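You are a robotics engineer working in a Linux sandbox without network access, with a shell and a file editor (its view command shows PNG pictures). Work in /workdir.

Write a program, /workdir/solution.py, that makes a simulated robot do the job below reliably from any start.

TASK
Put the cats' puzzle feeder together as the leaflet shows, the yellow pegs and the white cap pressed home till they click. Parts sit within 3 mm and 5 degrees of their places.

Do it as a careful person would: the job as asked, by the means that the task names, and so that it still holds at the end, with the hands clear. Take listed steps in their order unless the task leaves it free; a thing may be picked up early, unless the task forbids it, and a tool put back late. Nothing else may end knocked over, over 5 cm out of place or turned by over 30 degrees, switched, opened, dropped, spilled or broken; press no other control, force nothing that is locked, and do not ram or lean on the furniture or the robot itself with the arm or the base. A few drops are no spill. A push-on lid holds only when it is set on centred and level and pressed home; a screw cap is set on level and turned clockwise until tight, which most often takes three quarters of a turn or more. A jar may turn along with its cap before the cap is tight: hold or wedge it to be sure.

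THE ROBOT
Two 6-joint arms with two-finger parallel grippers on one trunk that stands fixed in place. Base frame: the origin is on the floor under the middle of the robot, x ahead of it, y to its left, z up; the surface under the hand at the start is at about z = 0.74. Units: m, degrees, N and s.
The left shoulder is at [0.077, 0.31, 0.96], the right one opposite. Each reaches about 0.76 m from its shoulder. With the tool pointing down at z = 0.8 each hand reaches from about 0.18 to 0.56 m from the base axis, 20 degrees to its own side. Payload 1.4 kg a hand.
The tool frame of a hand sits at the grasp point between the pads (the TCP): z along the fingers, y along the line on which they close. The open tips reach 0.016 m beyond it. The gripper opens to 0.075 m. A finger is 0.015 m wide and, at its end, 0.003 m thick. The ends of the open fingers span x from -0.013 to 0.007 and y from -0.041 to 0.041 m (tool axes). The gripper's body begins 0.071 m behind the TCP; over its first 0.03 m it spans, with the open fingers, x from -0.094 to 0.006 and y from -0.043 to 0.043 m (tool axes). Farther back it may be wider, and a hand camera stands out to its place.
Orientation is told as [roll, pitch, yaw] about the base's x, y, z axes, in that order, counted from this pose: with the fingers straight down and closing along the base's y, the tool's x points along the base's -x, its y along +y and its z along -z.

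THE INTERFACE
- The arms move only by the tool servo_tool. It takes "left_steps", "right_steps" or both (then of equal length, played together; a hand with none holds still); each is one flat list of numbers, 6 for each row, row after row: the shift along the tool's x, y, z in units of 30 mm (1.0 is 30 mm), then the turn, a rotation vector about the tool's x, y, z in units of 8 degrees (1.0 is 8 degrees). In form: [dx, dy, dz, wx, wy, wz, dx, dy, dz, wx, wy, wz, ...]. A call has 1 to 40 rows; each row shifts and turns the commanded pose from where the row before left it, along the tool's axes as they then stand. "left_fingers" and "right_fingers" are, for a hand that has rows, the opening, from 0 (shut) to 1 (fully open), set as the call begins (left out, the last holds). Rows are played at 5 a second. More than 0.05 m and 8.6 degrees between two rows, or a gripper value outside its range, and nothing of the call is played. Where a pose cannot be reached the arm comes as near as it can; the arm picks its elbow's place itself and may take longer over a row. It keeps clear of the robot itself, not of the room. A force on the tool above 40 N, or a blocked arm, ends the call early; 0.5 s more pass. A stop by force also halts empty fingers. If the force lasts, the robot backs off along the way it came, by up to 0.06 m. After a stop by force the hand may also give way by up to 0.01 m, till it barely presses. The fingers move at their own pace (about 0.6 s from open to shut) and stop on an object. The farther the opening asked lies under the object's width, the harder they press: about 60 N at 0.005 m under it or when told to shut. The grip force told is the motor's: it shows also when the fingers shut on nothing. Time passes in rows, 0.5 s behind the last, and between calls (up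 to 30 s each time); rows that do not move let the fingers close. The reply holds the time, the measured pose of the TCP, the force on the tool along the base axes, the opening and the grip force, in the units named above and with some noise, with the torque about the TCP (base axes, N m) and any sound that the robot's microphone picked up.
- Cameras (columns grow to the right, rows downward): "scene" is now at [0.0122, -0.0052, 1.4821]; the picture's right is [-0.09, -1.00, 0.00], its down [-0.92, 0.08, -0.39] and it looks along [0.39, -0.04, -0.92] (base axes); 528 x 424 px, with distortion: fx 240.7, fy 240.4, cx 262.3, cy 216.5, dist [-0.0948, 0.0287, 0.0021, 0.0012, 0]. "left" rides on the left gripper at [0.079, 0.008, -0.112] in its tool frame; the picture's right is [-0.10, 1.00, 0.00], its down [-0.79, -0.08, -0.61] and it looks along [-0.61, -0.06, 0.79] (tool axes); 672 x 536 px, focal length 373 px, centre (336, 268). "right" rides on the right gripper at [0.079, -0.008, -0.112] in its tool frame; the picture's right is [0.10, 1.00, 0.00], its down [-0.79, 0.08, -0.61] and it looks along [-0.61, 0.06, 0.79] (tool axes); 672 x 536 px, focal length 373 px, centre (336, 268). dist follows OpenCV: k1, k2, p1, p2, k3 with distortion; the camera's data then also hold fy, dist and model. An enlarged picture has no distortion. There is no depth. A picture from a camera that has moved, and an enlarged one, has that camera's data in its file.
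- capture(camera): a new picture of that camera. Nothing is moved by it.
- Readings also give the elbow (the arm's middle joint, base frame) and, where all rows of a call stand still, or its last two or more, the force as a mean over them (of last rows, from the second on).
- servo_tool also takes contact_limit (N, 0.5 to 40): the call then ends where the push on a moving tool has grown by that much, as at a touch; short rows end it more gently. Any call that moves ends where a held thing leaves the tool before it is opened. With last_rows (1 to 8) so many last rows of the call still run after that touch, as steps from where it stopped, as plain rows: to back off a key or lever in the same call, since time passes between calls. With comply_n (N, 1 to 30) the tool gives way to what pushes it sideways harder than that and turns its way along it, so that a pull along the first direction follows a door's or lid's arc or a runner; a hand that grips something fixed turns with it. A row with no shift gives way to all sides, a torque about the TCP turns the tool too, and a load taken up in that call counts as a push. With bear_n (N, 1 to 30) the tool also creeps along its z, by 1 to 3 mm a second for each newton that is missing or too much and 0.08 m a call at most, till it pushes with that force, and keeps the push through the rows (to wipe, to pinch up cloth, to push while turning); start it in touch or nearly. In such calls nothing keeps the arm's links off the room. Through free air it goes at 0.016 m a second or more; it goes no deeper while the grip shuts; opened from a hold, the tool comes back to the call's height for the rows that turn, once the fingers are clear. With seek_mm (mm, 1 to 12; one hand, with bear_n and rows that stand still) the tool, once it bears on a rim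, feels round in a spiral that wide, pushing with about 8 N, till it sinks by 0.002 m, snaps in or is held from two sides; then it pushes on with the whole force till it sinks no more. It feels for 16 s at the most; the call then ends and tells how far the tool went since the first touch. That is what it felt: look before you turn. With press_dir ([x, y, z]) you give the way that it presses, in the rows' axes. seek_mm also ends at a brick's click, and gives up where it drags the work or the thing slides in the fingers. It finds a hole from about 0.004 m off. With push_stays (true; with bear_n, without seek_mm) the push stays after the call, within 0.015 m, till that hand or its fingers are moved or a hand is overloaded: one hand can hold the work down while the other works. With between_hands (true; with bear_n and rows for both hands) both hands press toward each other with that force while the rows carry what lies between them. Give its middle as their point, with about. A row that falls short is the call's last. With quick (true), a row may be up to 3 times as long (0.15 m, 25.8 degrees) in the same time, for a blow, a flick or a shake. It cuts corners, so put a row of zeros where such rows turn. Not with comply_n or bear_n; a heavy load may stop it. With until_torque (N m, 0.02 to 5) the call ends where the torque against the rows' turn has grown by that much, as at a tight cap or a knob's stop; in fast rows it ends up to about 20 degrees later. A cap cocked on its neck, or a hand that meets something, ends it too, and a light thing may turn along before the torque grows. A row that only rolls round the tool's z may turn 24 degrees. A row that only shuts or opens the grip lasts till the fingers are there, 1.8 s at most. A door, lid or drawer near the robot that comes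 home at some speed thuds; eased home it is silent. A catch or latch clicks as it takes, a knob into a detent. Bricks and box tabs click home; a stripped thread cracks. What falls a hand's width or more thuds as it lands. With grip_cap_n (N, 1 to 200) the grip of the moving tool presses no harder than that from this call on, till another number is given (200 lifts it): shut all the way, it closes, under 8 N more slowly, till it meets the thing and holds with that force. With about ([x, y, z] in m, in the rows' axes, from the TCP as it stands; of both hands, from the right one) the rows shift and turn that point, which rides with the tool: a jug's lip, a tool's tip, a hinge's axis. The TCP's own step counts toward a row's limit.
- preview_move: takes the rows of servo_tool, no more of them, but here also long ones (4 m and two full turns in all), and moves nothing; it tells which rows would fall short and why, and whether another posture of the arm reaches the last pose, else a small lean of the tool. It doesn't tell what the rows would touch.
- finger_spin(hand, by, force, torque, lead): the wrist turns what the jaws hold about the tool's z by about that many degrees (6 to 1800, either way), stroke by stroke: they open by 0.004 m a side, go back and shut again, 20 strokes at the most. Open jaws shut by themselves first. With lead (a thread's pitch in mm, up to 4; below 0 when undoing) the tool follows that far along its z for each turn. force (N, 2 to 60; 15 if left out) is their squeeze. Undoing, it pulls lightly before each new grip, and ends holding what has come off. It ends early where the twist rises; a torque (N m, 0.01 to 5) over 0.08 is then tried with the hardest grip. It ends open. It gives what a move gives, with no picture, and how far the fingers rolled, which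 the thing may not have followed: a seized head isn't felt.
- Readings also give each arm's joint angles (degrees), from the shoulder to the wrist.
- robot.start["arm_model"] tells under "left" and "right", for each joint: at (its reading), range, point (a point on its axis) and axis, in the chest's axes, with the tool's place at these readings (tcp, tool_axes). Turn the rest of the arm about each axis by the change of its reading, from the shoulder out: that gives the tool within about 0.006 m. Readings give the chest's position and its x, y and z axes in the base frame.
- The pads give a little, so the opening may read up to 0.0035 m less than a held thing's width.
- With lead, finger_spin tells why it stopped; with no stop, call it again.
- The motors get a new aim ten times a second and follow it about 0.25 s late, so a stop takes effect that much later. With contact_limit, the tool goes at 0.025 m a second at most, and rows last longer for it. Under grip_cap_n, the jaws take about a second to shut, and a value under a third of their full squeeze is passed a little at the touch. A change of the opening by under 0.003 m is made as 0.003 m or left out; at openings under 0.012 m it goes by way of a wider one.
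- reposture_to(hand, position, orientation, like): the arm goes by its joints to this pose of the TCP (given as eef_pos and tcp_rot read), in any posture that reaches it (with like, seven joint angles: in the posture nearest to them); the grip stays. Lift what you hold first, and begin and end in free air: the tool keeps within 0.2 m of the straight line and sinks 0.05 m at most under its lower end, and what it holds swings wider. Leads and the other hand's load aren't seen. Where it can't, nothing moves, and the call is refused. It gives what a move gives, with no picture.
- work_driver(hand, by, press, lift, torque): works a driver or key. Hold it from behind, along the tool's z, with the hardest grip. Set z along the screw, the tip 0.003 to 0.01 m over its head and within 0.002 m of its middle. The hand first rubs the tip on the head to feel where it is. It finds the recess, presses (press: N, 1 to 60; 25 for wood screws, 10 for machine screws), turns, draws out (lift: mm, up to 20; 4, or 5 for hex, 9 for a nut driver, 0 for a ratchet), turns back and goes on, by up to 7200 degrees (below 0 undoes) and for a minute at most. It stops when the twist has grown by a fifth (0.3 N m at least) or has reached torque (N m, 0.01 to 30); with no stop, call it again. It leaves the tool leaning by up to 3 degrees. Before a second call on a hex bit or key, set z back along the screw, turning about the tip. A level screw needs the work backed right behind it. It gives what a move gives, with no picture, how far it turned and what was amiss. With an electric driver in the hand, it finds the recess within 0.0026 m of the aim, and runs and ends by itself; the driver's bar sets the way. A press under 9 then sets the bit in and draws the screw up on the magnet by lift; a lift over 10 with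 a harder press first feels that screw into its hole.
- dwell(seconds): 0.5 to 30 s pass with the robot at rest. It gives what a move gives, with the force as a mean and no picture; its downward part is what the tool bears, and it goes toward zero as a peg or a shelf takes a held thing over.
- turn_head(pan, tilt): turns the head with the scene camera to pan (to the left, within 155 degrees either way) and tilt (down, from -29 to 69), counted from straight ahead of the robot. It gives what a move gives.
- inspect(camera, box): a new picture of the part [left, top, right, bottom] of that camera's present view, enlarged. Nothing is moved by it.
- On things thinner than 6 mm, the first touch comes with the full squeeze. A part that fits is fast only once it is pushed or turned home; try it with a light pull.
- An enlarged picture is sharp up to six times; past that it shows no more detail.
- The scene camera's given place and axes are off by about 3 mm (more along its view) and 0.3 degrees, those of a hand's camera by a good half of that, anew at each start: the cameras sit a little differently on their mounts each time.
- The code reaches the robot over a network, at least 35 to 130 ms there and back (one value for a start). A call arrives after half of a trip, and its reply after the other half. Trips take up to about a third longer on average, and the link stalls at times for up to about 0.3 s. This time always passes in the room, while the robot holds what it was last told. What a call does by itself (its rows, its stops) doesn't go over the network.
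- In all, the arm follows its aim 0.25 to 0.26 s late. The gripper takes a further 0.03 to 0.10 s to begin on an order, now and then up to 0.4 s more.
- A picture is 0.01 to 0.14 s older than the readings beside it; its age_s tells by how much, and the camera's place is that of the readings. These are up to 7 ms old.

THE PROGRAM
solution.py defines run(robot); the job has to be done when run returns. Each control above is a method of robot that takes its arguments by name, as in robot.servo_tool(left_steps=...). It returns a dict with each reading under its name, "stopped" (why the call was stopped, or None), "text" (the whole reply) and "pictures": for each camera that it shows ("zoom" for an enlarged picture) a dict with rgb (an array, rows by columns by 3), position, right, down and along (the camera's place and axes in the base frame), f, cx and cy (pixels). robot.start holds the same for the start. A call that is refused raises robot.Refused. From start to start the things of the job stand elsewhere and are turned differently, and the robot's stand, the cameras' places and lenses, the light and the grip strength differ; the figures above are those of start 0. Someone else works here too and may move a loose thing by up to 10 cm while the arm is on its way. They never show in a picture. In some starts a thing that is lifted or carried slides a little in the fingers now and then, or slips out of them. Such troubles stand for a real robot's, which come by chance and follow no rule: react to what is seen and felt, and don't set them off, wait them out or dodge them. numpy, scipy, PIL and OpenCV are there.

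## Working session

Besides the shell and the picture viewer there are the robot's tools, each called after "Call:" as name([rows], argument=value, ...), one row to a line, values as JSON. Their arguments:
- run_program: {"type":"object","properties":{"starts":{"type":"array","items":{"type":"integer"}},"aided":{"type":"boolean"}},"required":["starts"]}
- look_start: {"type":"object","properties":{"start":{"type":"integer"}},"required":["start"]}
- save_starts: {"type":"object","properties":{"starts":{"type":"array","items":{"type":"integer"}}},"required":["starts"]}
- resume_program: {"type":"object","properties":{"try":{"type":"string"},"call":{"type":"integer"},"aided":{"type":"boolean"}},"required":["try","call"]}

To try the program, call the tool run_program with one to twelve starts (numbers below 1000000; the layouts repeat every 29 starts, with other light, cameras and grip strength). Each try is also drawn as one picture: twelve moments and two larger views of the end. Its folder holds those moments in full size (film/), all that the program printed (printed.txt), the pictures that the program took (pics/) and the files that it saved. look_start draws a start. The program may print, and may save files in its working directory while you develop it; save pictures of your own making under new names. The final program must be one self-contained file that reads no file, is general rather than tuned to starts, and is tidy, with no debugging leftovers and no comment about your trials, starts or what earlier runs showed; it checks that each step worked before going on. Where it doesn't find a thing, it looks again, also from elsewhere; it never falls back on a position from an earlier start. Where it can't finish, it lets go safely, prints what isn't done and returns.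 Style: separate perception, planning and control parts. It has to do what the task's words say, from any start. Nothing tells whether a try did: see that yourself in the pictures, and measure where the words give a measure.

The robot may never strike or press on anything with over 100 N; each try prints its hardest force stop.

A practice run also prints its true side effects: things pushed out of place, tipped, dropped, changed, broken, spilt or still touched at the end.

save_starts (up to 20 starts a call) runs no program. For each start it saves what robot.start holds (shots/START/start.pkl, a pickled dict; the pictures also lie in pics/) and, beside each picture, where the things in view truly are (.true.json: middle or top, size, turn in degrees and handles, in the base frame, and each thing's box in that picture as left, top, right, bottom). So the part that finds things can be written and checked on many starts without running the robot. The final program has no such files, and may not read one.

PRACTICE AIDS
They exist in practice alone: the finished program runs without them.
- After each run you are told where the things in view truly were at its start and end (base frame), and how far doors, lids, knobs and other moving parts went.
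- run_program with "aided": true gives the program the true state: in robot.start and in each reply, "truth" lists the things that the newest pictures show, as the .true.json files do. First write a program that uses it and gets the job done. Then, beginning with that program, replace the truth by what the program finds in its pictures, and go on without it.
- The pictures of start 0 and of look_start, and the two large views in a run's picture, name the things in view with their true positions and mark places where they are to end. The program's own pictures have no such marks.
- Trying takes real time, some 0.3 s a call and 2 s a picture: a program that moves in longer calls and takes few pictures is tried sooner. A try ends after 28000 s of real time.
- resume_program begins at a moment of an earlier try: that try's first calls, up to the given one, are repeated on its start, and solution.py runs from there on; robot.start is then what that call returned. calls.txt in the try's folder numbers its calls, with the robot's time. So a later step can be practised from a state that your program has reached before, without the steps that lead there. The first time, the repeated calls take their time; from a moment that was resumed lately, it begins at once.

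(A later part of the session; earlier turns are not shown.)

```bash
cd /workdir && wc -l src/*.py && cat src/a_geometry.py src/b_robot.py
```

```text
  118 src/a_geometry.py
   90 src/b_robot.py
  163 src/c_things.py
  318 src/d_vision.py
  380 src/e_finding.py
  188 src/f_hands.py
 1257 total
"""Puts the cats' puzzle feeder together with two arms.

The file has five parts: geometry, models (robot and things), perception, planning and control.
Poses are 4 x 4 matrices, or stacks of them, in the base frame; lengths are in metres and angles in degrees.
"""
import itertools
from dataclasses import dataclass, replace

import cv2
import numpy as np
from scipy.ndimage import gaussian_filter1d, map_coordinates
from scipy.spatial import ConvexHull, KDTree
from scipy.spatial.transform import Rotation
import pickle, time, sys, traceback  #dbg
VERBOSE = False  #dbg

# ======================================================================================================================
# Geometry
# ======================================================================================================================

X, Y, Z = np.eye(3)


def unit(v):
    v = np.asarray(v, float)
    return v / np.maximum(np.linalg.norm(v, axis=-1, keepdims=True), 1e-12)


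def turn(rotvec):
    """The rotation matrix of a rotation vector (radians)."""
    return Rotation.from_rotvec(rotvec).as_matrix()


def rot(axis, degrees):
    return turn(np.multiply.outer(np.radians(degrees), unit(axis)))


def rotvec_of(rotation):
    return Rotation.from_matrix(rotation).as_rotvec()


def turn_onto(a, b):
    """The shortest rotation that takes direction a onto direction b."""
    a, b = unit(a), unit(b)
    axis = np.cross(a, b)
    if np.linalg.norm(axis) < 1e-9:
        axis = np.cross(a, X if abs(a[0]) < 0.9 else Y)
    return turn(unit(axis) * np.arctan2(np.linalg.norm(np.cross(a, b)), a @ b))


def angle_between(a, b):
    return np.degrees(np.arccos(np.clip(unit(a) @ unit(b), -1, 1)))


def heading(v):
    return np.degrees(np.arctan2(v[1], v[0]))


def wrap(degrees, period=360):
    return (degrees + period / 2) % period - period / 2


def ramp(value, low, high):
    return np.clip((value - low) / (high - low), 0, 1)


def pose(rotation=np.eye(3), position=(0, 0, 0)):
    t = np.zeros(np.broadcast_shapes(np.shape(rotation)[:-2], np.shape(position)[:-1]) + (4, 4))
    t[..., :3, :3], t[..., :3, 3], t[..., 3, 3] = rotation, position, 1
    return t


def inverse(t):
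    back = np.swapaxes(t[..., :3, :3], -1, -2)
    return pose(back, -(back @ t[..., :3, 3:])[..., 0])


def apply(t, points):
    """Points as moved by a pose; a stack of poses gives a stack of results."""
    points = np.asarray(points, float)
    return points @ np.swapaxes(t[..., :3, :3], -1, -2) + (t[..., :3, 3] if points.ndim == 1 else t[..., None, :3, 3])


def shifted(t, offset):
    return pose(t[..., :3, :3], t[..., :3, 3] + offset)


def raised(t, height):
    return shifted(t, np.multiply.outer(height, Z))


def turned_about(t, point, rotation):
    return pose(rotation, point) @ shifted(t, -np.asarray(point))


def nudged(t, twist):
    """The pose shifted by twist[:3] and turned by twist[3:] about its own origin, along the outer axes."""
    return pose(turn(twist[..., 3:]) @ t[..., :3, :3], t[..., :3, 3] + twist[..., :3])


def twist_between(a, b):
    """The twist that nudges pose a onto pose b."""
    return np.concatenate([b[..., :3, 3] - a[..., :3, 3], rotvec_of(b[..., :3, :3] @ inverse(a)[..., :3, :3])], -1)


def gap(a, b):
    """The distance and the angle between two poses."""
    twist = twist_between(a, b)
    return np.linalg.norm(twist[..., :3], axis=-1), np.degrees(np.linalg.norm(twist[..., 3:], axis=-1))


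def blend(a, b, step=0.03, swing=7.0):
    """Evenly spaced poses on the straight way from a to b, both included."""
    distance, angle = gap(a, b)
    count = int(max(1, np.ceil(distance / step), np.ceil(angle / swing)))
    return nudged(a, np.outer(np.linspace(0, 1, count + 1), twist_between(a, b)))


# ======================================================================================================================
# Models: the robot
# ======================================================================================================================

SIDE = {"left": 1, "right": -1}
DOWN = np.diag([-1.0, 1.0, -1.0])  # the tool's axes with the fingers straight down
SHOULDER_OUT, UPPER_ARM, FOREARM, FOREARM_BEND, WRIST = 0.02, 0.264, 0.2522, 13.76, 0.074
WRIST_TO_TCP = np.array([0.044, 0.0, 0.1664])
JOINT_RANGE = np.array([[-110, 110], [-88, 118], [2, 175], [-88, 88], [-88, 88], [-118, 118]], float)
STRAIGHT_ELBOW = FOREARM_BEND + 8  # the elbow is kept this far from its stretched position
OPEN = 0.075
TIP = 0.0155  # how far the fingertips reach beyond the TCP

# Slices through a finger: z, the span in x, and the inner and outer face's distance from the pad's plane.
FINGER = np.array([[15.5, -4, 4, 0, 2], [13.8, -5.4, 7, 0, 2.5], [-12.5, -25, 7, 0, 7.2], [-33, -49, 7, 2.5, 15.6],
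                   [-45, -63, 7, 2, 20], [-52, -95, 7, 2, 24], [-70, -96, 7, 2, 24]]) / 1000


def shoulder(side):
    return np.array([0.06, 0.3 * SIDE[side], 0.96])


def arm_frames(q, side):
    """A point on each joint's axis, the axes, and the tool's pose.

    The angles are: the arm's heading, three pitches, the wrist's sideways lean and the hand's spin.
    """
    yaw, lift, elbow, pitch, lean, spin = np.moveaxis(q, -1, 0)
    base = rot(Z, yaw)
    pitched = base @ rot(Y, lift + elbow + pitch - 180)
    leaned = pitched @ rot(X, lean)
    tool = leaned @ rot(Z, spin) @ DOWN
    links = [base[..., 0] * 0 + shoulder(side), base[..., 0] * SHOULDER_OUT, (base @ rot(Y, lift))[..., 2] * UPPER_ARM,
             (base @ rot(Y, lift + elbow - FOREARM_BEND))[..., 2] * FOREARM, -pitched[..., 2] * WRIST, base[..., 0] * 0]
    points = np.cumsum(np.stack(links, -2), -2)
    axes = np.stack([base[..., 2], base[..., 1], base[..., 1], base[..., 1], pitched[..., 0], leaned[..., 2]], -2)
    return points, axes, pose(tool, points[..., 5, :] + tool @ WRIST_TO_TCP)


def forward(q, side):
    return arm_frames(q, side)[2]


def solve_arm(poses, side):
    """The joint angles for one or many tool poses, and how many degrees they stay inside their ranges."""
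    poses = np.asarray(poses)
    axes = poses[..., :3, :3]
    centre = poses[..., :3, 3] - axes @ WRIST_TO_TCP - shoulder(side)
    yaw = np.arctan2(centre[..., 1], centre[..., 0])
    m = axes @ DOWN
    along = np.cos(yaw)[..., None] * m[..., 0, :] + np.sin(yaw)[..., None] * m[..., 1, :]
    across = -np.sin(yaw)[..., None] * m[..., 0, :] + np.cos(yaw)[..., None] * m[..., 1, :]
    lean = np.arcsin(np.clip(-across[..., 2], -1, 1))
    pitch = np.arctan2(along[..., 2], m[..., 2, 2])
    spin = np.arctan2(across[..., 0], across[..., 1])
    out = np.hypot(centre[..., 0], centre[..., 1]) - SHOULDER_OUT + WRIST * np.sin(pitch)
    up = centre[..., 2] + WRIST * np.cos(pitch)
    cosine = (out ** 2 + up ** 2 - UPPER_ARM ** 2 - FOREARM ** 2) / (2 * UPPER_ARM * FOREARM)
    bend = np.arccos(np.clip(cosine, -1, 1))
    lift = np.arctan2(out, up) - np.arctan2(FOREARM * np.sin(bend), UPPER_ARM + FOREARM * np.cos(bend))
    elbow = bend + np.radians(FOREARM_BEND)
    q = np.degrees(np.stack([yaw, lift, elbow, pitch + np.pi - lift - elbow, lean, spin], -1))
    margin = np.minimum(q - JOINT_RANGE[:, 0], JOINT_RANGE[:, 1] - q).min(-1)
    return q, np.minimum(margin, (q[..., 2] - STRAIGHT_ELBOW) / 2 - 100 * np.maximum(cosine - 1, 0))


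def box_corners(low, high):
    return np.array(list(itertools.product(*zip(low, high))), float)


def block(low, high):
    """A box between two corners that are given in millimetres."""
    return box_corners(low, high) / 1000


def finger_pieces(sign, offset, slices=FINGER):
    """A finger as convex pieces (corner points in the tool's frame), with its pad that far from the middle."""
    cuts = [box_corners((x0, sign * (offset + y0), z), (x1, sign * (offset + y1), z)) for z, x0, x1, y0, y1 in slices]
    return [np.vstack(pair) for pair in zip(cuts[:-1], cuts[1:])]


PALM = block((-95, -43, -100), (8, 43, -61))
WRIST_AND_CAMERA = [block((-85, -40, -260), (0, 40, -100)), block((70, -24, -142), (102, 24, -104)),
                    block((0, -15, -150), (70, 15, -115))]


def hand_pieces(width):
    return finger_pieces(1, width / 2) + finger_pieces(-1, width / 2) + [PALM]
```

```bash
cd /workdir && cat src/c_things.py src/d_vision.py
```

```text
# ======================================================================================================================
# Models: the feeder and its parts
# ======================================================================================================================

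def ring(radius, z, count=32, middle=(0, 0)):
    a = (np.arange(count) + 0.5) * 2 * np.pi / count
    return np.c_[middle[0] + radius * np.cos(a), middle[1] + radius * np.sin(a), np.full(count, z)]


def lathe(*profile, middle=(0, 0), count=32):
    """A convex round piece from (radius, height) pairs in millimetres."""
    return np.vstack([ring(r / 1000, z / 1000, count, middle) for r, z in profile])


def prism(corners, half_length):
    """A convex piece from (x, z) corners in millimetres, drawn out along y."""
    return np.array([(x, y, z) for x, z in corners for y in (-half_length, half_length)]) / 1000


def surface_points(pieces, spacing):
    """Points all over the faces of convex pieces, about that far apart, with the pieces' corners."""
    points = []
    for piece in pieces:
        for a, b, c in piece[ConvexHull(piece).simplices]:
            count = int(max(np.linalg.norm(b - a), np.linalg.norm(c - a), np.linalg.norm(c - b)) / spacing * 1.5) + 1
            i, j = np.tril_indices(count + 1)
            points.append(a + np.outer(count - i, b - a) / count + np.outer(j, c - a) / count)
    points = np.vstack(list(pieces) + points)
    return points[np.unique(np.rint(points / spacing), axis=0, return_index=True)[1]]


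def tunnel_pieces():
    arc = np.radians(np.linspace(0, 180, 13))
    wall = [[(r * np.cos(a), 2.5 + r * np.sin(a)) for r in (23.2, 26.5)] for a in arc]
    pieces = [prism(a + b, 28) for a, b in zip(wall[:-1], wall[1:])]
    for s in (1, -1):
        pieces.append(prism([(s * x, z) for x in (23.2, 26.5) for z in (-17, 2.5)], 28))
        pieces.append(prism([(s * x, z) for x, z in ((17.5, -17), (26.5, -17), (17.5, -12), (23.2, -8))], 28))
    return pieces + [lathe((1.8, -29), (3.5, -27), (3.5, -17), middle=(s * 0.0215, 0), count=16) for s in (1, -1)]


def spinner_pieces():
    paddle = np.vstack([block((-38, -1, -13.5), (38, 1, 2.6)), block((-37, -2, -13.5), (37, 2, 2.6)),
                        block((-37, -1, -14.5), (37, 1, 3.6))])
    return [lathe((11.1, -14.5), (11.1, 14.5)), paddle, paddle @ rot(Z, 90)]


@dataclass(eq=False)
class Kind:
    """A sort of part. Its frame lies in the middle of its bounding box, with z up as it sits on the feeder."""
    name: str
    pieces: list  # convex pieces
    colour: tuple  # hue, hue tolerance, least saturation; None for white
    area: float  # the least area that it shows
    depth: float  # how far it goes in or on
    capture: float  # from how far off its chamfers lead it in
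    clicks: bool = False
    rims: tuple = ()  # circles: radius, height, facing up (1) or down (-1), darker (1) or lighter (-1) within
    period: int = 0  # the turn about z after which it looks the same; 0 for round parts

    def __post_init__(self):
        self.skin = surface_points(self.pieces, 0.003)
        self.radius = np.linalg.norm(self.skin, axis=1).max()
        self.bottom = self.skin[:, 2].min()


CUP = Kind("cup", [lathe((21.5, -18), (23, -16.5), (23, 18))], (180, 22, 0.42), 16e-4, 0.010, 0.002,
           rims=((0.0197, 0.018, 1, 1),))
LID = Kind("lid", [lathe((18, -14.5), (19.5, -9.5)), lathe((24, -9.5), (24, -6.5), (23, -5.5)),
                   lathe((7.5, -6), (7.3, 12), (5, 14.5))], (21, 7, 0.46), 12e-4, 0.0075, 0.002)
TUNNEL = Kind("tunnel", tunnel_pieces(), (102, 28, 0.35), 12e-4, 0.012, 0.002, period=180)
PEG = Kind("peg", [lathe((3.3, -29), (4.5, -27), (4.5, -17)), lathe((8, -17), (7.2, 26.8), (5.2, 29))],
           (49, 7, 0.58), 5e-4, 0.008, 0.0015, clicks=True)
SPINNER = Kind("spinner", spinner_pieces(), (219, 20, 0.45), 12e-4, 0.0405, 0.002,
               rims=((0.0046, 0.014, 1, 1), (0.0046, -0.014, -1, 1)), period=90)
CAP = Kind("cap", [lathe((9, -9), (9, 7), (8.4, 8.4), (7, 9))], None, 2e-4, 0.010, 0.0015, clicks=True,
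           rims=((0.0043, -0.009, -1, 1), (0.009, -0.009, -1, -1), (0.0085, 0.0083, 1, -1)))
KINDS = (CUP, LID, TUNNEL, PEG, SPINNER, CAP)

# The board's frame lies under its middle, with x along the row of wells.
BOARD_HALF, BOARD_TOP = np.array([0.15, 0.10]), 0.022
WELLS = [(-0.09, 0.055), (0.0, 0.055), (0.09, 0.055)]
PEG_HOLES = [(-0.028, -0.022), (0.024, -0.022), (-0.028, -0.074), (0.024, -0.074)]
TUNNEL_HOLES = [(-0.1215, -0.048), (-0.0785, -0.048)]
AXLE = (0.098, -0.048)
WELL_RADIUS, PEG_HOLE_RADIUS, TUNNEL_HOLE_RADIUS = 0.0237, 0.00475, 0.00395
AXLE_PIECE = lathe((4, 22), (4, 65), (3, 66), middle=AXLE, count=16)
BOARD_PIECE = box_corners((*-BOARD_HALF, 0), (*BOARD_HALF, BOARD_TOP))

# The trays that the parts come on; the larger one bears a rack for the pegs and a stand for the tunnel.
TABLE = 0.74
CUP_TRAY = [block((-125, -80, 0), (125, 80, 6))]
SPINNER_TRAY = [block((-125, -85, 0), (125, 85, 6)), block((-110, 37, 6), (110, 65, 20)),
                block((50, -72, 6), (110, 2, 20))]


@dataclass(eq=False)
class Part:
    """A part at a pose."""
    kind: Kind
    pose: np.ndarray
    score: float = 1.0

    @property
    def position(self):
        return self.pose[:3, 3]

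    @property
    def tilt(self):
        return angle_between(self.pose[:3, 2], Z)

    def pieces(self):
        return [apply(self.pose, piece) for piece in self.kind.pieces]

    def skin(self):
        return apply(self.pose, self.kind.skin)

    def within(self, frame):
        """The same part, with its pose taken as relative to that frame."""
        return Part(self.kind, frame @ self.pose, self.score)


def seats(kind, middles, z, yaw=0):
    return [Part(kind, pose(rot(Z, yaw), (*middle, z))) for middle in middles]


# Where the parts end, in the board's frame and in the leaflet's order.
SEATS = (seats(CUP, WELLS, 0.030) + seats(LID, WELLS, 0.055) + seats(TUNNEL, [np.mean(TUNNEL_HOLES, 0)], 0.039)
         + seats(PEG, PEG_HOLES, 0.043) + seats(SPINNER, [AXLE], 0.040, 45) + seats(CAP, [AXLE], 0.065))


def turn_apart(kind, a, b):
    """The angle between two orientations of a part, its symmetry allowed for."""
    if not kind.period:
        return angle_between(a[:3, 2], b[:3, 2])
    return min(gap(a, b @ pose(rot(Z, yaw)))[1] for yaw in range(0, 360, kind.period))


def spun(tilts, step, end=360):
    return [rot(Z, yaw) @ tilt for tilt in tilts for yaw in range(0, end, step)]


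def resting_turns(kind):
    """The orientations in which a part rests on a flat top."""
    upright, flipped = [np.eye(3)], [rot(X, 180)]
    if kind is PEG:
        return spun([rot(X, 90)], 12)
    if kind is SPINNER:
        return spun(upright, 10, 90) + spun([rot(X, 90) @ rot(Z, 45), rot(X, 157) @ rot(Z, 45)], 20)
    if kind is TUNNEL:
        return spun([rot(X, 23), rot(X, 90), rot(Y, 90)], 15)
    if kind is LID:
        return upright + spun([rot(X, 132)], 30)
    return upright + flipped + spun([rot(X, 90)], 15)


def likely_turns(kind):
    """The orientations in which a part may be found: also standing in holes, or propped on an edge."""
    others = {PEG: [np.eye(3)], TUNNEL: spun([np.eye(3), rot(X, 180)], 15, 180), LID: spun([rot(X, 17)], 30),
              SPINNER: spun([rot(X, 180)], 10, 90)}
    return resting_turns(kind) + others.get(kind, [])


# ======================================================================================================================
# Perception: pictures, colours and edges
# ======================================================================================================================

TABLE_COLOUR = np.array([0.70, 0.64, 0.515])  # the table's wood under neutral light


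@dataclass(eq=False)
class View:
    """A picture without distortion (colours from 0 to 1), with its camera's pose, focal length and centre."""
    rgb: np.ndarray
    camera: np.ndarray
    f: float
    centre: np.ndarray

    @classmethod
    def of(cls, picture, camera, gains=(1, 1, 1)):
        rgb = cv2.GaussianBlur(picture["rgb"].astype(np.float32) * np.float32(gains) / 255, (0, 0), 0.6)
        return cls(rgb, camera, picture["f"], np.array([picture["cx"], picture["cy"]], float))

    @property
    def size(self):
        return np.array(self.rgb.shape[1::-1])

    @property
    def eye(self):
        return self.camera[:3, 3]

    def local(self, points):
        return (np.asarray(points, float) - self.eye) @ self.camera[:3, :3]

    def project(self, points):
        q = self.local(points)
        return self.centre + self.f * q[..., :2] / np.maximum(q[..., 2:], 0.004)

    def scale(self, point):
        """Pixels per metre at a point."""
        return self.f / max(self.local(point)[2], 0.02)

    def on_level(self, pixels, z):
        """Where the rays through these pixels meet the level z."""
        xy = (np.asarray(pixels, float) - self.centre) / self.f
        rays = np.concatenate([xy, np.ones_like(xy[..., :1])], -1) @ self.camera[:3, :3].T
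        return self.eye + rays * ((z - self.eye[2]) / rays[..., 2:])

    def inside(self, pixels, border=0):
        return np.all((pixels >= border) & (pixels <= self.size - 1 - border), -1)

    def colours(self, pixels):
        grid = np.float32(pixels).reshape(-1, pixels.shape[-2], 2)
        return cv2.remap(self.rgb, grid, None, cv2.INTER_LINEAR, borderMode=cv2.BORDER_REPLICATE).reshape(
            *pixels.shape[:-1], 3)

    def cover(self, pieces, grow=0):
        """The mask of the pixels that these convex pieces cover, grown by so many pixels."""
        mask = np.zeros(self.size[::-1], np.uint8)
        for piece in pieces:
            if self.local(piece)[:, 2].max() > 0.02:
                hull = cv2.convexHull(np.int32(np.clip(self.project(piece), -2e4, 2e4) * 8))
                cv2.fillConvexPoly(mask, hull, 1, shift=3)
                if grow:
                    cv2.polylines(mask, [hull], True, 1, 2 * int(round(grow)) + 1, shift=3)
        return mask > 0

    def lookup(self, mask, pixels):
        """A mask's values at pixels; what lies outside the picture counts as set."""
        x, y = np.moveaxis(np.clip(np.rint(pixels).astype(int), 0, self.size - 1), -1, 0)
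        return mask[y, x] | ~self.inside(pixels)

    def crop(self, point, radius):
        """The part of the view round a point, and its window in the picture."""
        middle, half = self.project(point), radius * self.scale(point)
        low = np.clip(np.floor(middle - half), 0, self.size - 8).astype(int)
        high = np.clip(np.ceil(middle + half), low + 8, self.size).astype(int)
        window = np.s_[low[1]:high[1], low[0]:high[0]]
        return View(self.rgb[window], self.camera, self.f, self.centre - low), window

    def ground(self):
        """Where each pixel's ray meets the table's level."""
        return self.on_level(np.stack(np.meshgrid(*map(np.arange, self.size)), -1), TABLE)


def camera_pose(picture):
    return pose(np.stack([picture["right"], picture["down"], picture["along"]], 1), picture["position"])


def stitch(tiles, f=1100):
    """One picture from enlarged tiles of one camera."""
    lows = np.array([(-t["cx"] / t["f"], -t["cy"] / t["f"]) for t in tiles])
    highs = lows + [np.array(t["rgb"].shape[1::-1]) / t["f"] for t in tiles]
    centre, (width, height) = -lows.min(0) * f, ((highs.max(0) - lows.min(0)) * f).astype(int)
    rgb = np.zeros((height, width, 3), np.uint8)
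    for tile, low in zip(tiles, lows):
        placing = np.c_[np.eye(2) * f / tile["f"], centre + low * f]
        cv2.warpAffine(tile["rgb"], placing, (width, height), rgb, cv2.INTER_LINEAR, cv2.BORDER_TRANSPARENT)
    return dict(tiles[0], rgb=rgb, f=f, cx=centre[0], cy=centre[1])


def white_balance(pixels):
    """The gains that give the table's wood, which most of these pixels show, its neutral colour."""
    pixels = pixels[pixels.sum(1) >= np.percentile(pixels.sum(1), 25)].astype(float) + 0.004
    return TABLE_COLOUR / np.median(pixels / pixels[:, :1], 0) / np.median(pixels[:, 0])


def hsv(rgb):
    """Hue (degrees), saturation and value."""
    return np.moveaxis(cv2.cvtColor(np.float32(rgb).reshape(1, -1, 3), cv2.COLOR_RGB2HSV).reshape(rgb.shape), -1, 0)


def hue_near(hue, middle, tolerance):
    return ramp(np.abs(wrap(hue - middle)), tolerance + 2, tolerance - 2)


def likeness(kind, colours):
    """How much colours (hue, saturation and value) look like a kind of part, from 0 to 1."""
    hue, saturation, value = colours
    if kind.colour is None:
        return ramp(saturation, 0.23, 0.13) * ramp(value, 0.42, 0.52)
    middle, tolerance, least = kind.colour
    like = hue_near(hue, middle, tolerance) * ramp(saturation, least - 0.08, least + 0.08)
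    if kind is CUP:  # its glossy wall mirrors the wood
        like = np.maximum(like, hue_near(hue, 150, 35) * ramp(saturation, 0.16, 0.26) * ramp(hue, 100, 150))
    return like * ramp(value, 0.03, 0.07)


@dataclass
class Edges:
    """Points on a model's edges, their normals in a picture, and how far off the picture's edges were found."""
    view: View
    points: np.ndarray
    normals: np.ndarray
    offsets: np.ndarray
    weights: np.ndarray
    outer: np.ndarray  # which of them bound the thing against its background
    trust: float = 1.0  # how much they count in a fit

    def jacobian(self, origin):
        """The change of the points' places along their normals for a twist about the origin."""
        x, y, z = self.view.local(self.points).T
        nx, ny = self.normals.T
        g = (self.view.f / z)[:, None] * np.c_[nx, ny, -(nx * x + ny * y) / z] @ self.view.camera[:3, :3].T
        return np.c_[g, np.cross(self.points - origin, g)]

    def agreement(self, tolerance):
        """How many of the points have an edge close by."""
        return np.sum(self.weights * ramp(np.abs(self.offsets), 1.5 * tolerance, 0.5 * tolerance))


def silhouette(view, pieces, spacing):
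    """Points on the outline of a union of convex pieces, with the outward normals in the picture."""
    points, normals, owners, fences = [], [], [], []
    for index, piece in enumerate(pieces):
        pixels = view.project(piece)
        order = cv2.convexHull(np.float32(pixels), returnPoints=False)[:, 0]
        corners, sides = pixels[order], pixels[np.roll(order, -1)] - pixels[order]
        lengths = np.maximum(np.linalg.norm(sides, axis=1), 1e-6)
        outward = np.c_[sides[:, 1], -sides[:, 0]] / lengths[:, None]
        fences.append((outward, np.sum(outward * corners, 1)))
        ends = np.cumsum(lengths)
        along = np.arange(spacing / 2, ends[-1], max(spacing, ends[-1] / 400))
        side = np.searchsorted(ends, along)
        share = (1 - (ends[side] - along) / lengths[side])[:, None]
        points.append(piece[order[side]] * (1 - share) + piece[np.roll(order, -1)[side]] * share)
        normals.append(outward[side])
        owners.append(np.full(len(side), index))
    points, normals, owners = np.vstack(points), np.vstack(normals), np.concatenate(owners)
    probes = view.project(points) + 1.5 * normals
    free = np.ones(len(points), bool)
    for index, (outward, limit) in enumerate(fences):
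        free &= (owners == index) | ((probes @ outward.T - limit).max(1) > 0)
    return points[free], normals[free]


def curve_normals(view, points, tangents, outward):
    """The normals in the picture of a curve's points, on the side that the outward directions point to."""
    pixels = view.project(points)
    along = unit(view.project(points + 1e-4 * tangents) - pixels)
    normals = np.c_[along[:, 1], -along[:, 0]]
    return normals * np.sign(np.sum(normals * (view.project(points + 1e-4 * outward) - pixels), 1))[:, None]


def circle(view, frame, middle, radius, spacing):
    """Points on a level circle of a frame, with the outward normals in the picture."""
    count = int(np.clip(2 * np.pi * radius * view.scale(apply(frame, middle)) / spacing, 12, 48))
    spokes = ring(1, 0, count) @ frame[:3, :3].T
    points = apply(frame, middle) + radius * spokes
    return points, curve_normals(view, points, np.cross(frame[:3, 2], spokes), spokes)


STRIDE = 0.5  # pixels between the samples across an edge


def find_edges(view, points, normals, reach, hidden, strength, outer=False):
    """Searches along each normal for the best edge; strength rates the places on the colour profiles."""
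    reach = max(reach, 1.5)
    pixels = view.project(points)
    clear = view.local(points)[:, 2] > 0.03
    for along in (-3, 0, 3):
        clear &= ~view.lookup(hidden, pixels + along * normals)
    points, normals, pixels = points[clear], normals[clear], pixels[clear]
    if not len(points):
        return Edges(view, points, normals, np.zeros(0), np.zeros(0), np.zeros(0, bool))
    steps = np.arange(-np.ceil(reach / STRIDE) - 7, np.ceil(reach / STRIDE) + 8) * STRIDE
    places = pixels[:, None] + steps[:, None] * normals[:, None]
    tangents = np.c_[-normals[:, 1], normals[:, 0]][:, None]
    profiles = sum(view.colours(places + side * tangents) for side in (-1, 0, 1)) / 3
    rating = strength(profiles) * ~view.lookup(hidden, places)
    best = 6 + np.argmax((rating * (1 - 0.4 * (steps / (reach + 1)) ** 2))[:, 6:-6], 1)
    rows = np.arange(len(best))
    for _ in range(2):
        best = np.clip(best + np.sign(rating[rows, best + 1] - rating[rows, best - 1]).astype(int)
                       * (np.maximum(rating[rows, best + 1], rating[rows, best - 1]) > rating[rows, best]),
                       5, len(steps) - 6)
    before, peak, after = (rating[rows, best + k] for k in (-1, 0, 1))
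    fine = np.clip((after - before) / np.maximum(2 * (2 * peak - before - after), 1e-9), -1, 1)
    weights = ramp(peak, 0.3, 1.0) * (peak >= np.maximum(before, after))
    return Edges(view, points, normals, steps[best] + fine * STRIDE, weights, np.full(len(points), outer))


def slope(profiles):
    return gaussian_filter1d(profiles, 1.2, axis=1, order=1) / STRIDE


def beside(values, pixels):
    """Profile values that many pixels farther out."""
    index = np.clip(np.arange(values.shape[1]) + int(round(pixels / STRIDE)), 0, values.shape[1] - 1)
    return values[:, index]


def contrast(profiles, shading=1.0):
    """How fast the colour changes along the profiles; changes of brightness alone count by the given share."""
    change = slope(np.log(profiles + 0.05))
    brightness = change.mean(2)
    return np.hypot(1.5 * np.linalg.norm(change - brightness[..., None], axis=2), 1.7 * shading * brightness)


def outline_strength(kind):
    """Rates edges, and the higher where they have the kind's colour within and another without."""
    def strength(profiles):
        like = likeness(kind, hsv(profiles))
        within = np.maximum(beside(like, -2), beside(like, -3))
        without = np.minimum(beside(like, 2), beside(like, 3))
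        if kind is CAP:  # its sides take on the colour of what it stands on
            return contrast(profiles, 0.7) / 0.025 * (0.6 + 0.4 * within) * (1 - 0.5 * without)
        return contrast(profiles, 0.35) / 0.04 * (0.3 + 0.7 * within) * (1 - 0.9 * without)
    return strength


def hollow_strength(profiles):
    """Rates edges that are darker within."""
    brightness = profiles.mean(2)
    return slope(brightness) / (brightness.mean(1, keepdims=True) + 0.02) / 0.05


def board_rim_strength(profiles):
    """Rates edges that have the board's top within, and its shaded side or something paler without."""
    hue, saturation, _ = hsv(profiles)
    wood = beside(hue_near(hue, 39, 9) * ramp(saturation, 0.36, 0.46), -2.5)
    return contrast(profiles) / 0.06 * wood * np.maximum(ramp(-slope(saturation), 0.005, 0.03),
                                                         ramp(-hollow_strength(profiles), 0.7, 1.5))


def part_edges(view, part, reach, hidden):
    """A part's outline and openings, measured in a picture; reach is in metres."""
    scale = view.scale(part.position)
    spacing = max(2.5, 0.0015 * scale)
    found = [find_edges(view, *silhouette(view, part.pieces(), spacing), reach * scale, hidden,
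                        outline_strength(part.kind), outer=True)]
    for radius, z, facing, darker in part.kind.rims:
        if facing * part.pose[:3, 2] @ unit(view.eye - apply(part.pose, (0, 0, z))) > 0.3:
            found.append(find_edges(view, *circle(view, part.pose, (0, 0, z), radius, spacing),
                                    min(reach, 0.5 * radius) * scale, hidden,
                                    lambda profiles: darker * hollow_strength(profiles)))
    return found


def refine(start, measure, spread, reaches, expected=None):
    """Fits a pose to edges.

    measure(pose, reach) gives a list of Edges; spread is the covariance of the twist by which the pose may differ
    from the expected one. Returns the pose, its covariance, and the last edges.
    """
    current, expected = start, start if expected is None else expected
    prior = np.zeros((7, 7))
    prior[:6, :6], prior[6, 6] = np.linalg.inv(spread), 1 / 0.35 ** 2  # the last unknown: outlines that seem too fat
    information = prior
    for reach in reaches:
        found = [e for e in measure(current, reach) if len(e.points)]
        if not found:
            break
        jacobian = np.vstack([np.c_[e.jacobian(current[:3, 3]), e.outer] for e in found])
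        offsets = np.concatenate([e.offsets for e in found])
        weights = np.concatenate([e.weights * e.trust for e in found])
        width = np.concatenate([np.full(len(e.points), max(0.6, 0.35 * reach * e.view.scale(e.points.mean(0))))
                                for e in found])
        weights = weights / (0.7 * width) ** 2 / max(1.0, weights.sum() / 40)
        pull = prior @ np.r_[twist_between(current, expected), 0]
        step = np.zeros(7)
        for softness in (4, 2, 1, 1):
            robust = weights / (1 + ((offsets - jacobian @ step) / (softness * width)) ** 2) ** 2
            information = prior + jacobian.T @ (robust[:, None] * jacobian)
            step = np.linalg.solve(information, pull + jacobian.T @ (robust * offsets))
        current = nudged(current, step[:6])
    return current, np.linalg.inv(information)[:6, :6], measure(current, reaches[-1])


def spread_of(shift, angle):
    """A twist's covariance from its scatter along each axis, in metres and degrees."""
    return np.diag(np.r_[np.broadcast_to(shift, 3), np.radians(np.broadcast_to(angle, 3))] ** 2)


def agreement(edges, tolerance=0.0006):
    """How many model points have an edge close by, and how many were looked at."""
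    seen = [e for e in edges if len(e.points)]
    return (sum(e.agreement(max(0.9, tolerance * e.view.scale(e.points.mean(0)))) for e in seen),
            sum(len(e.points) for e in seen))
```

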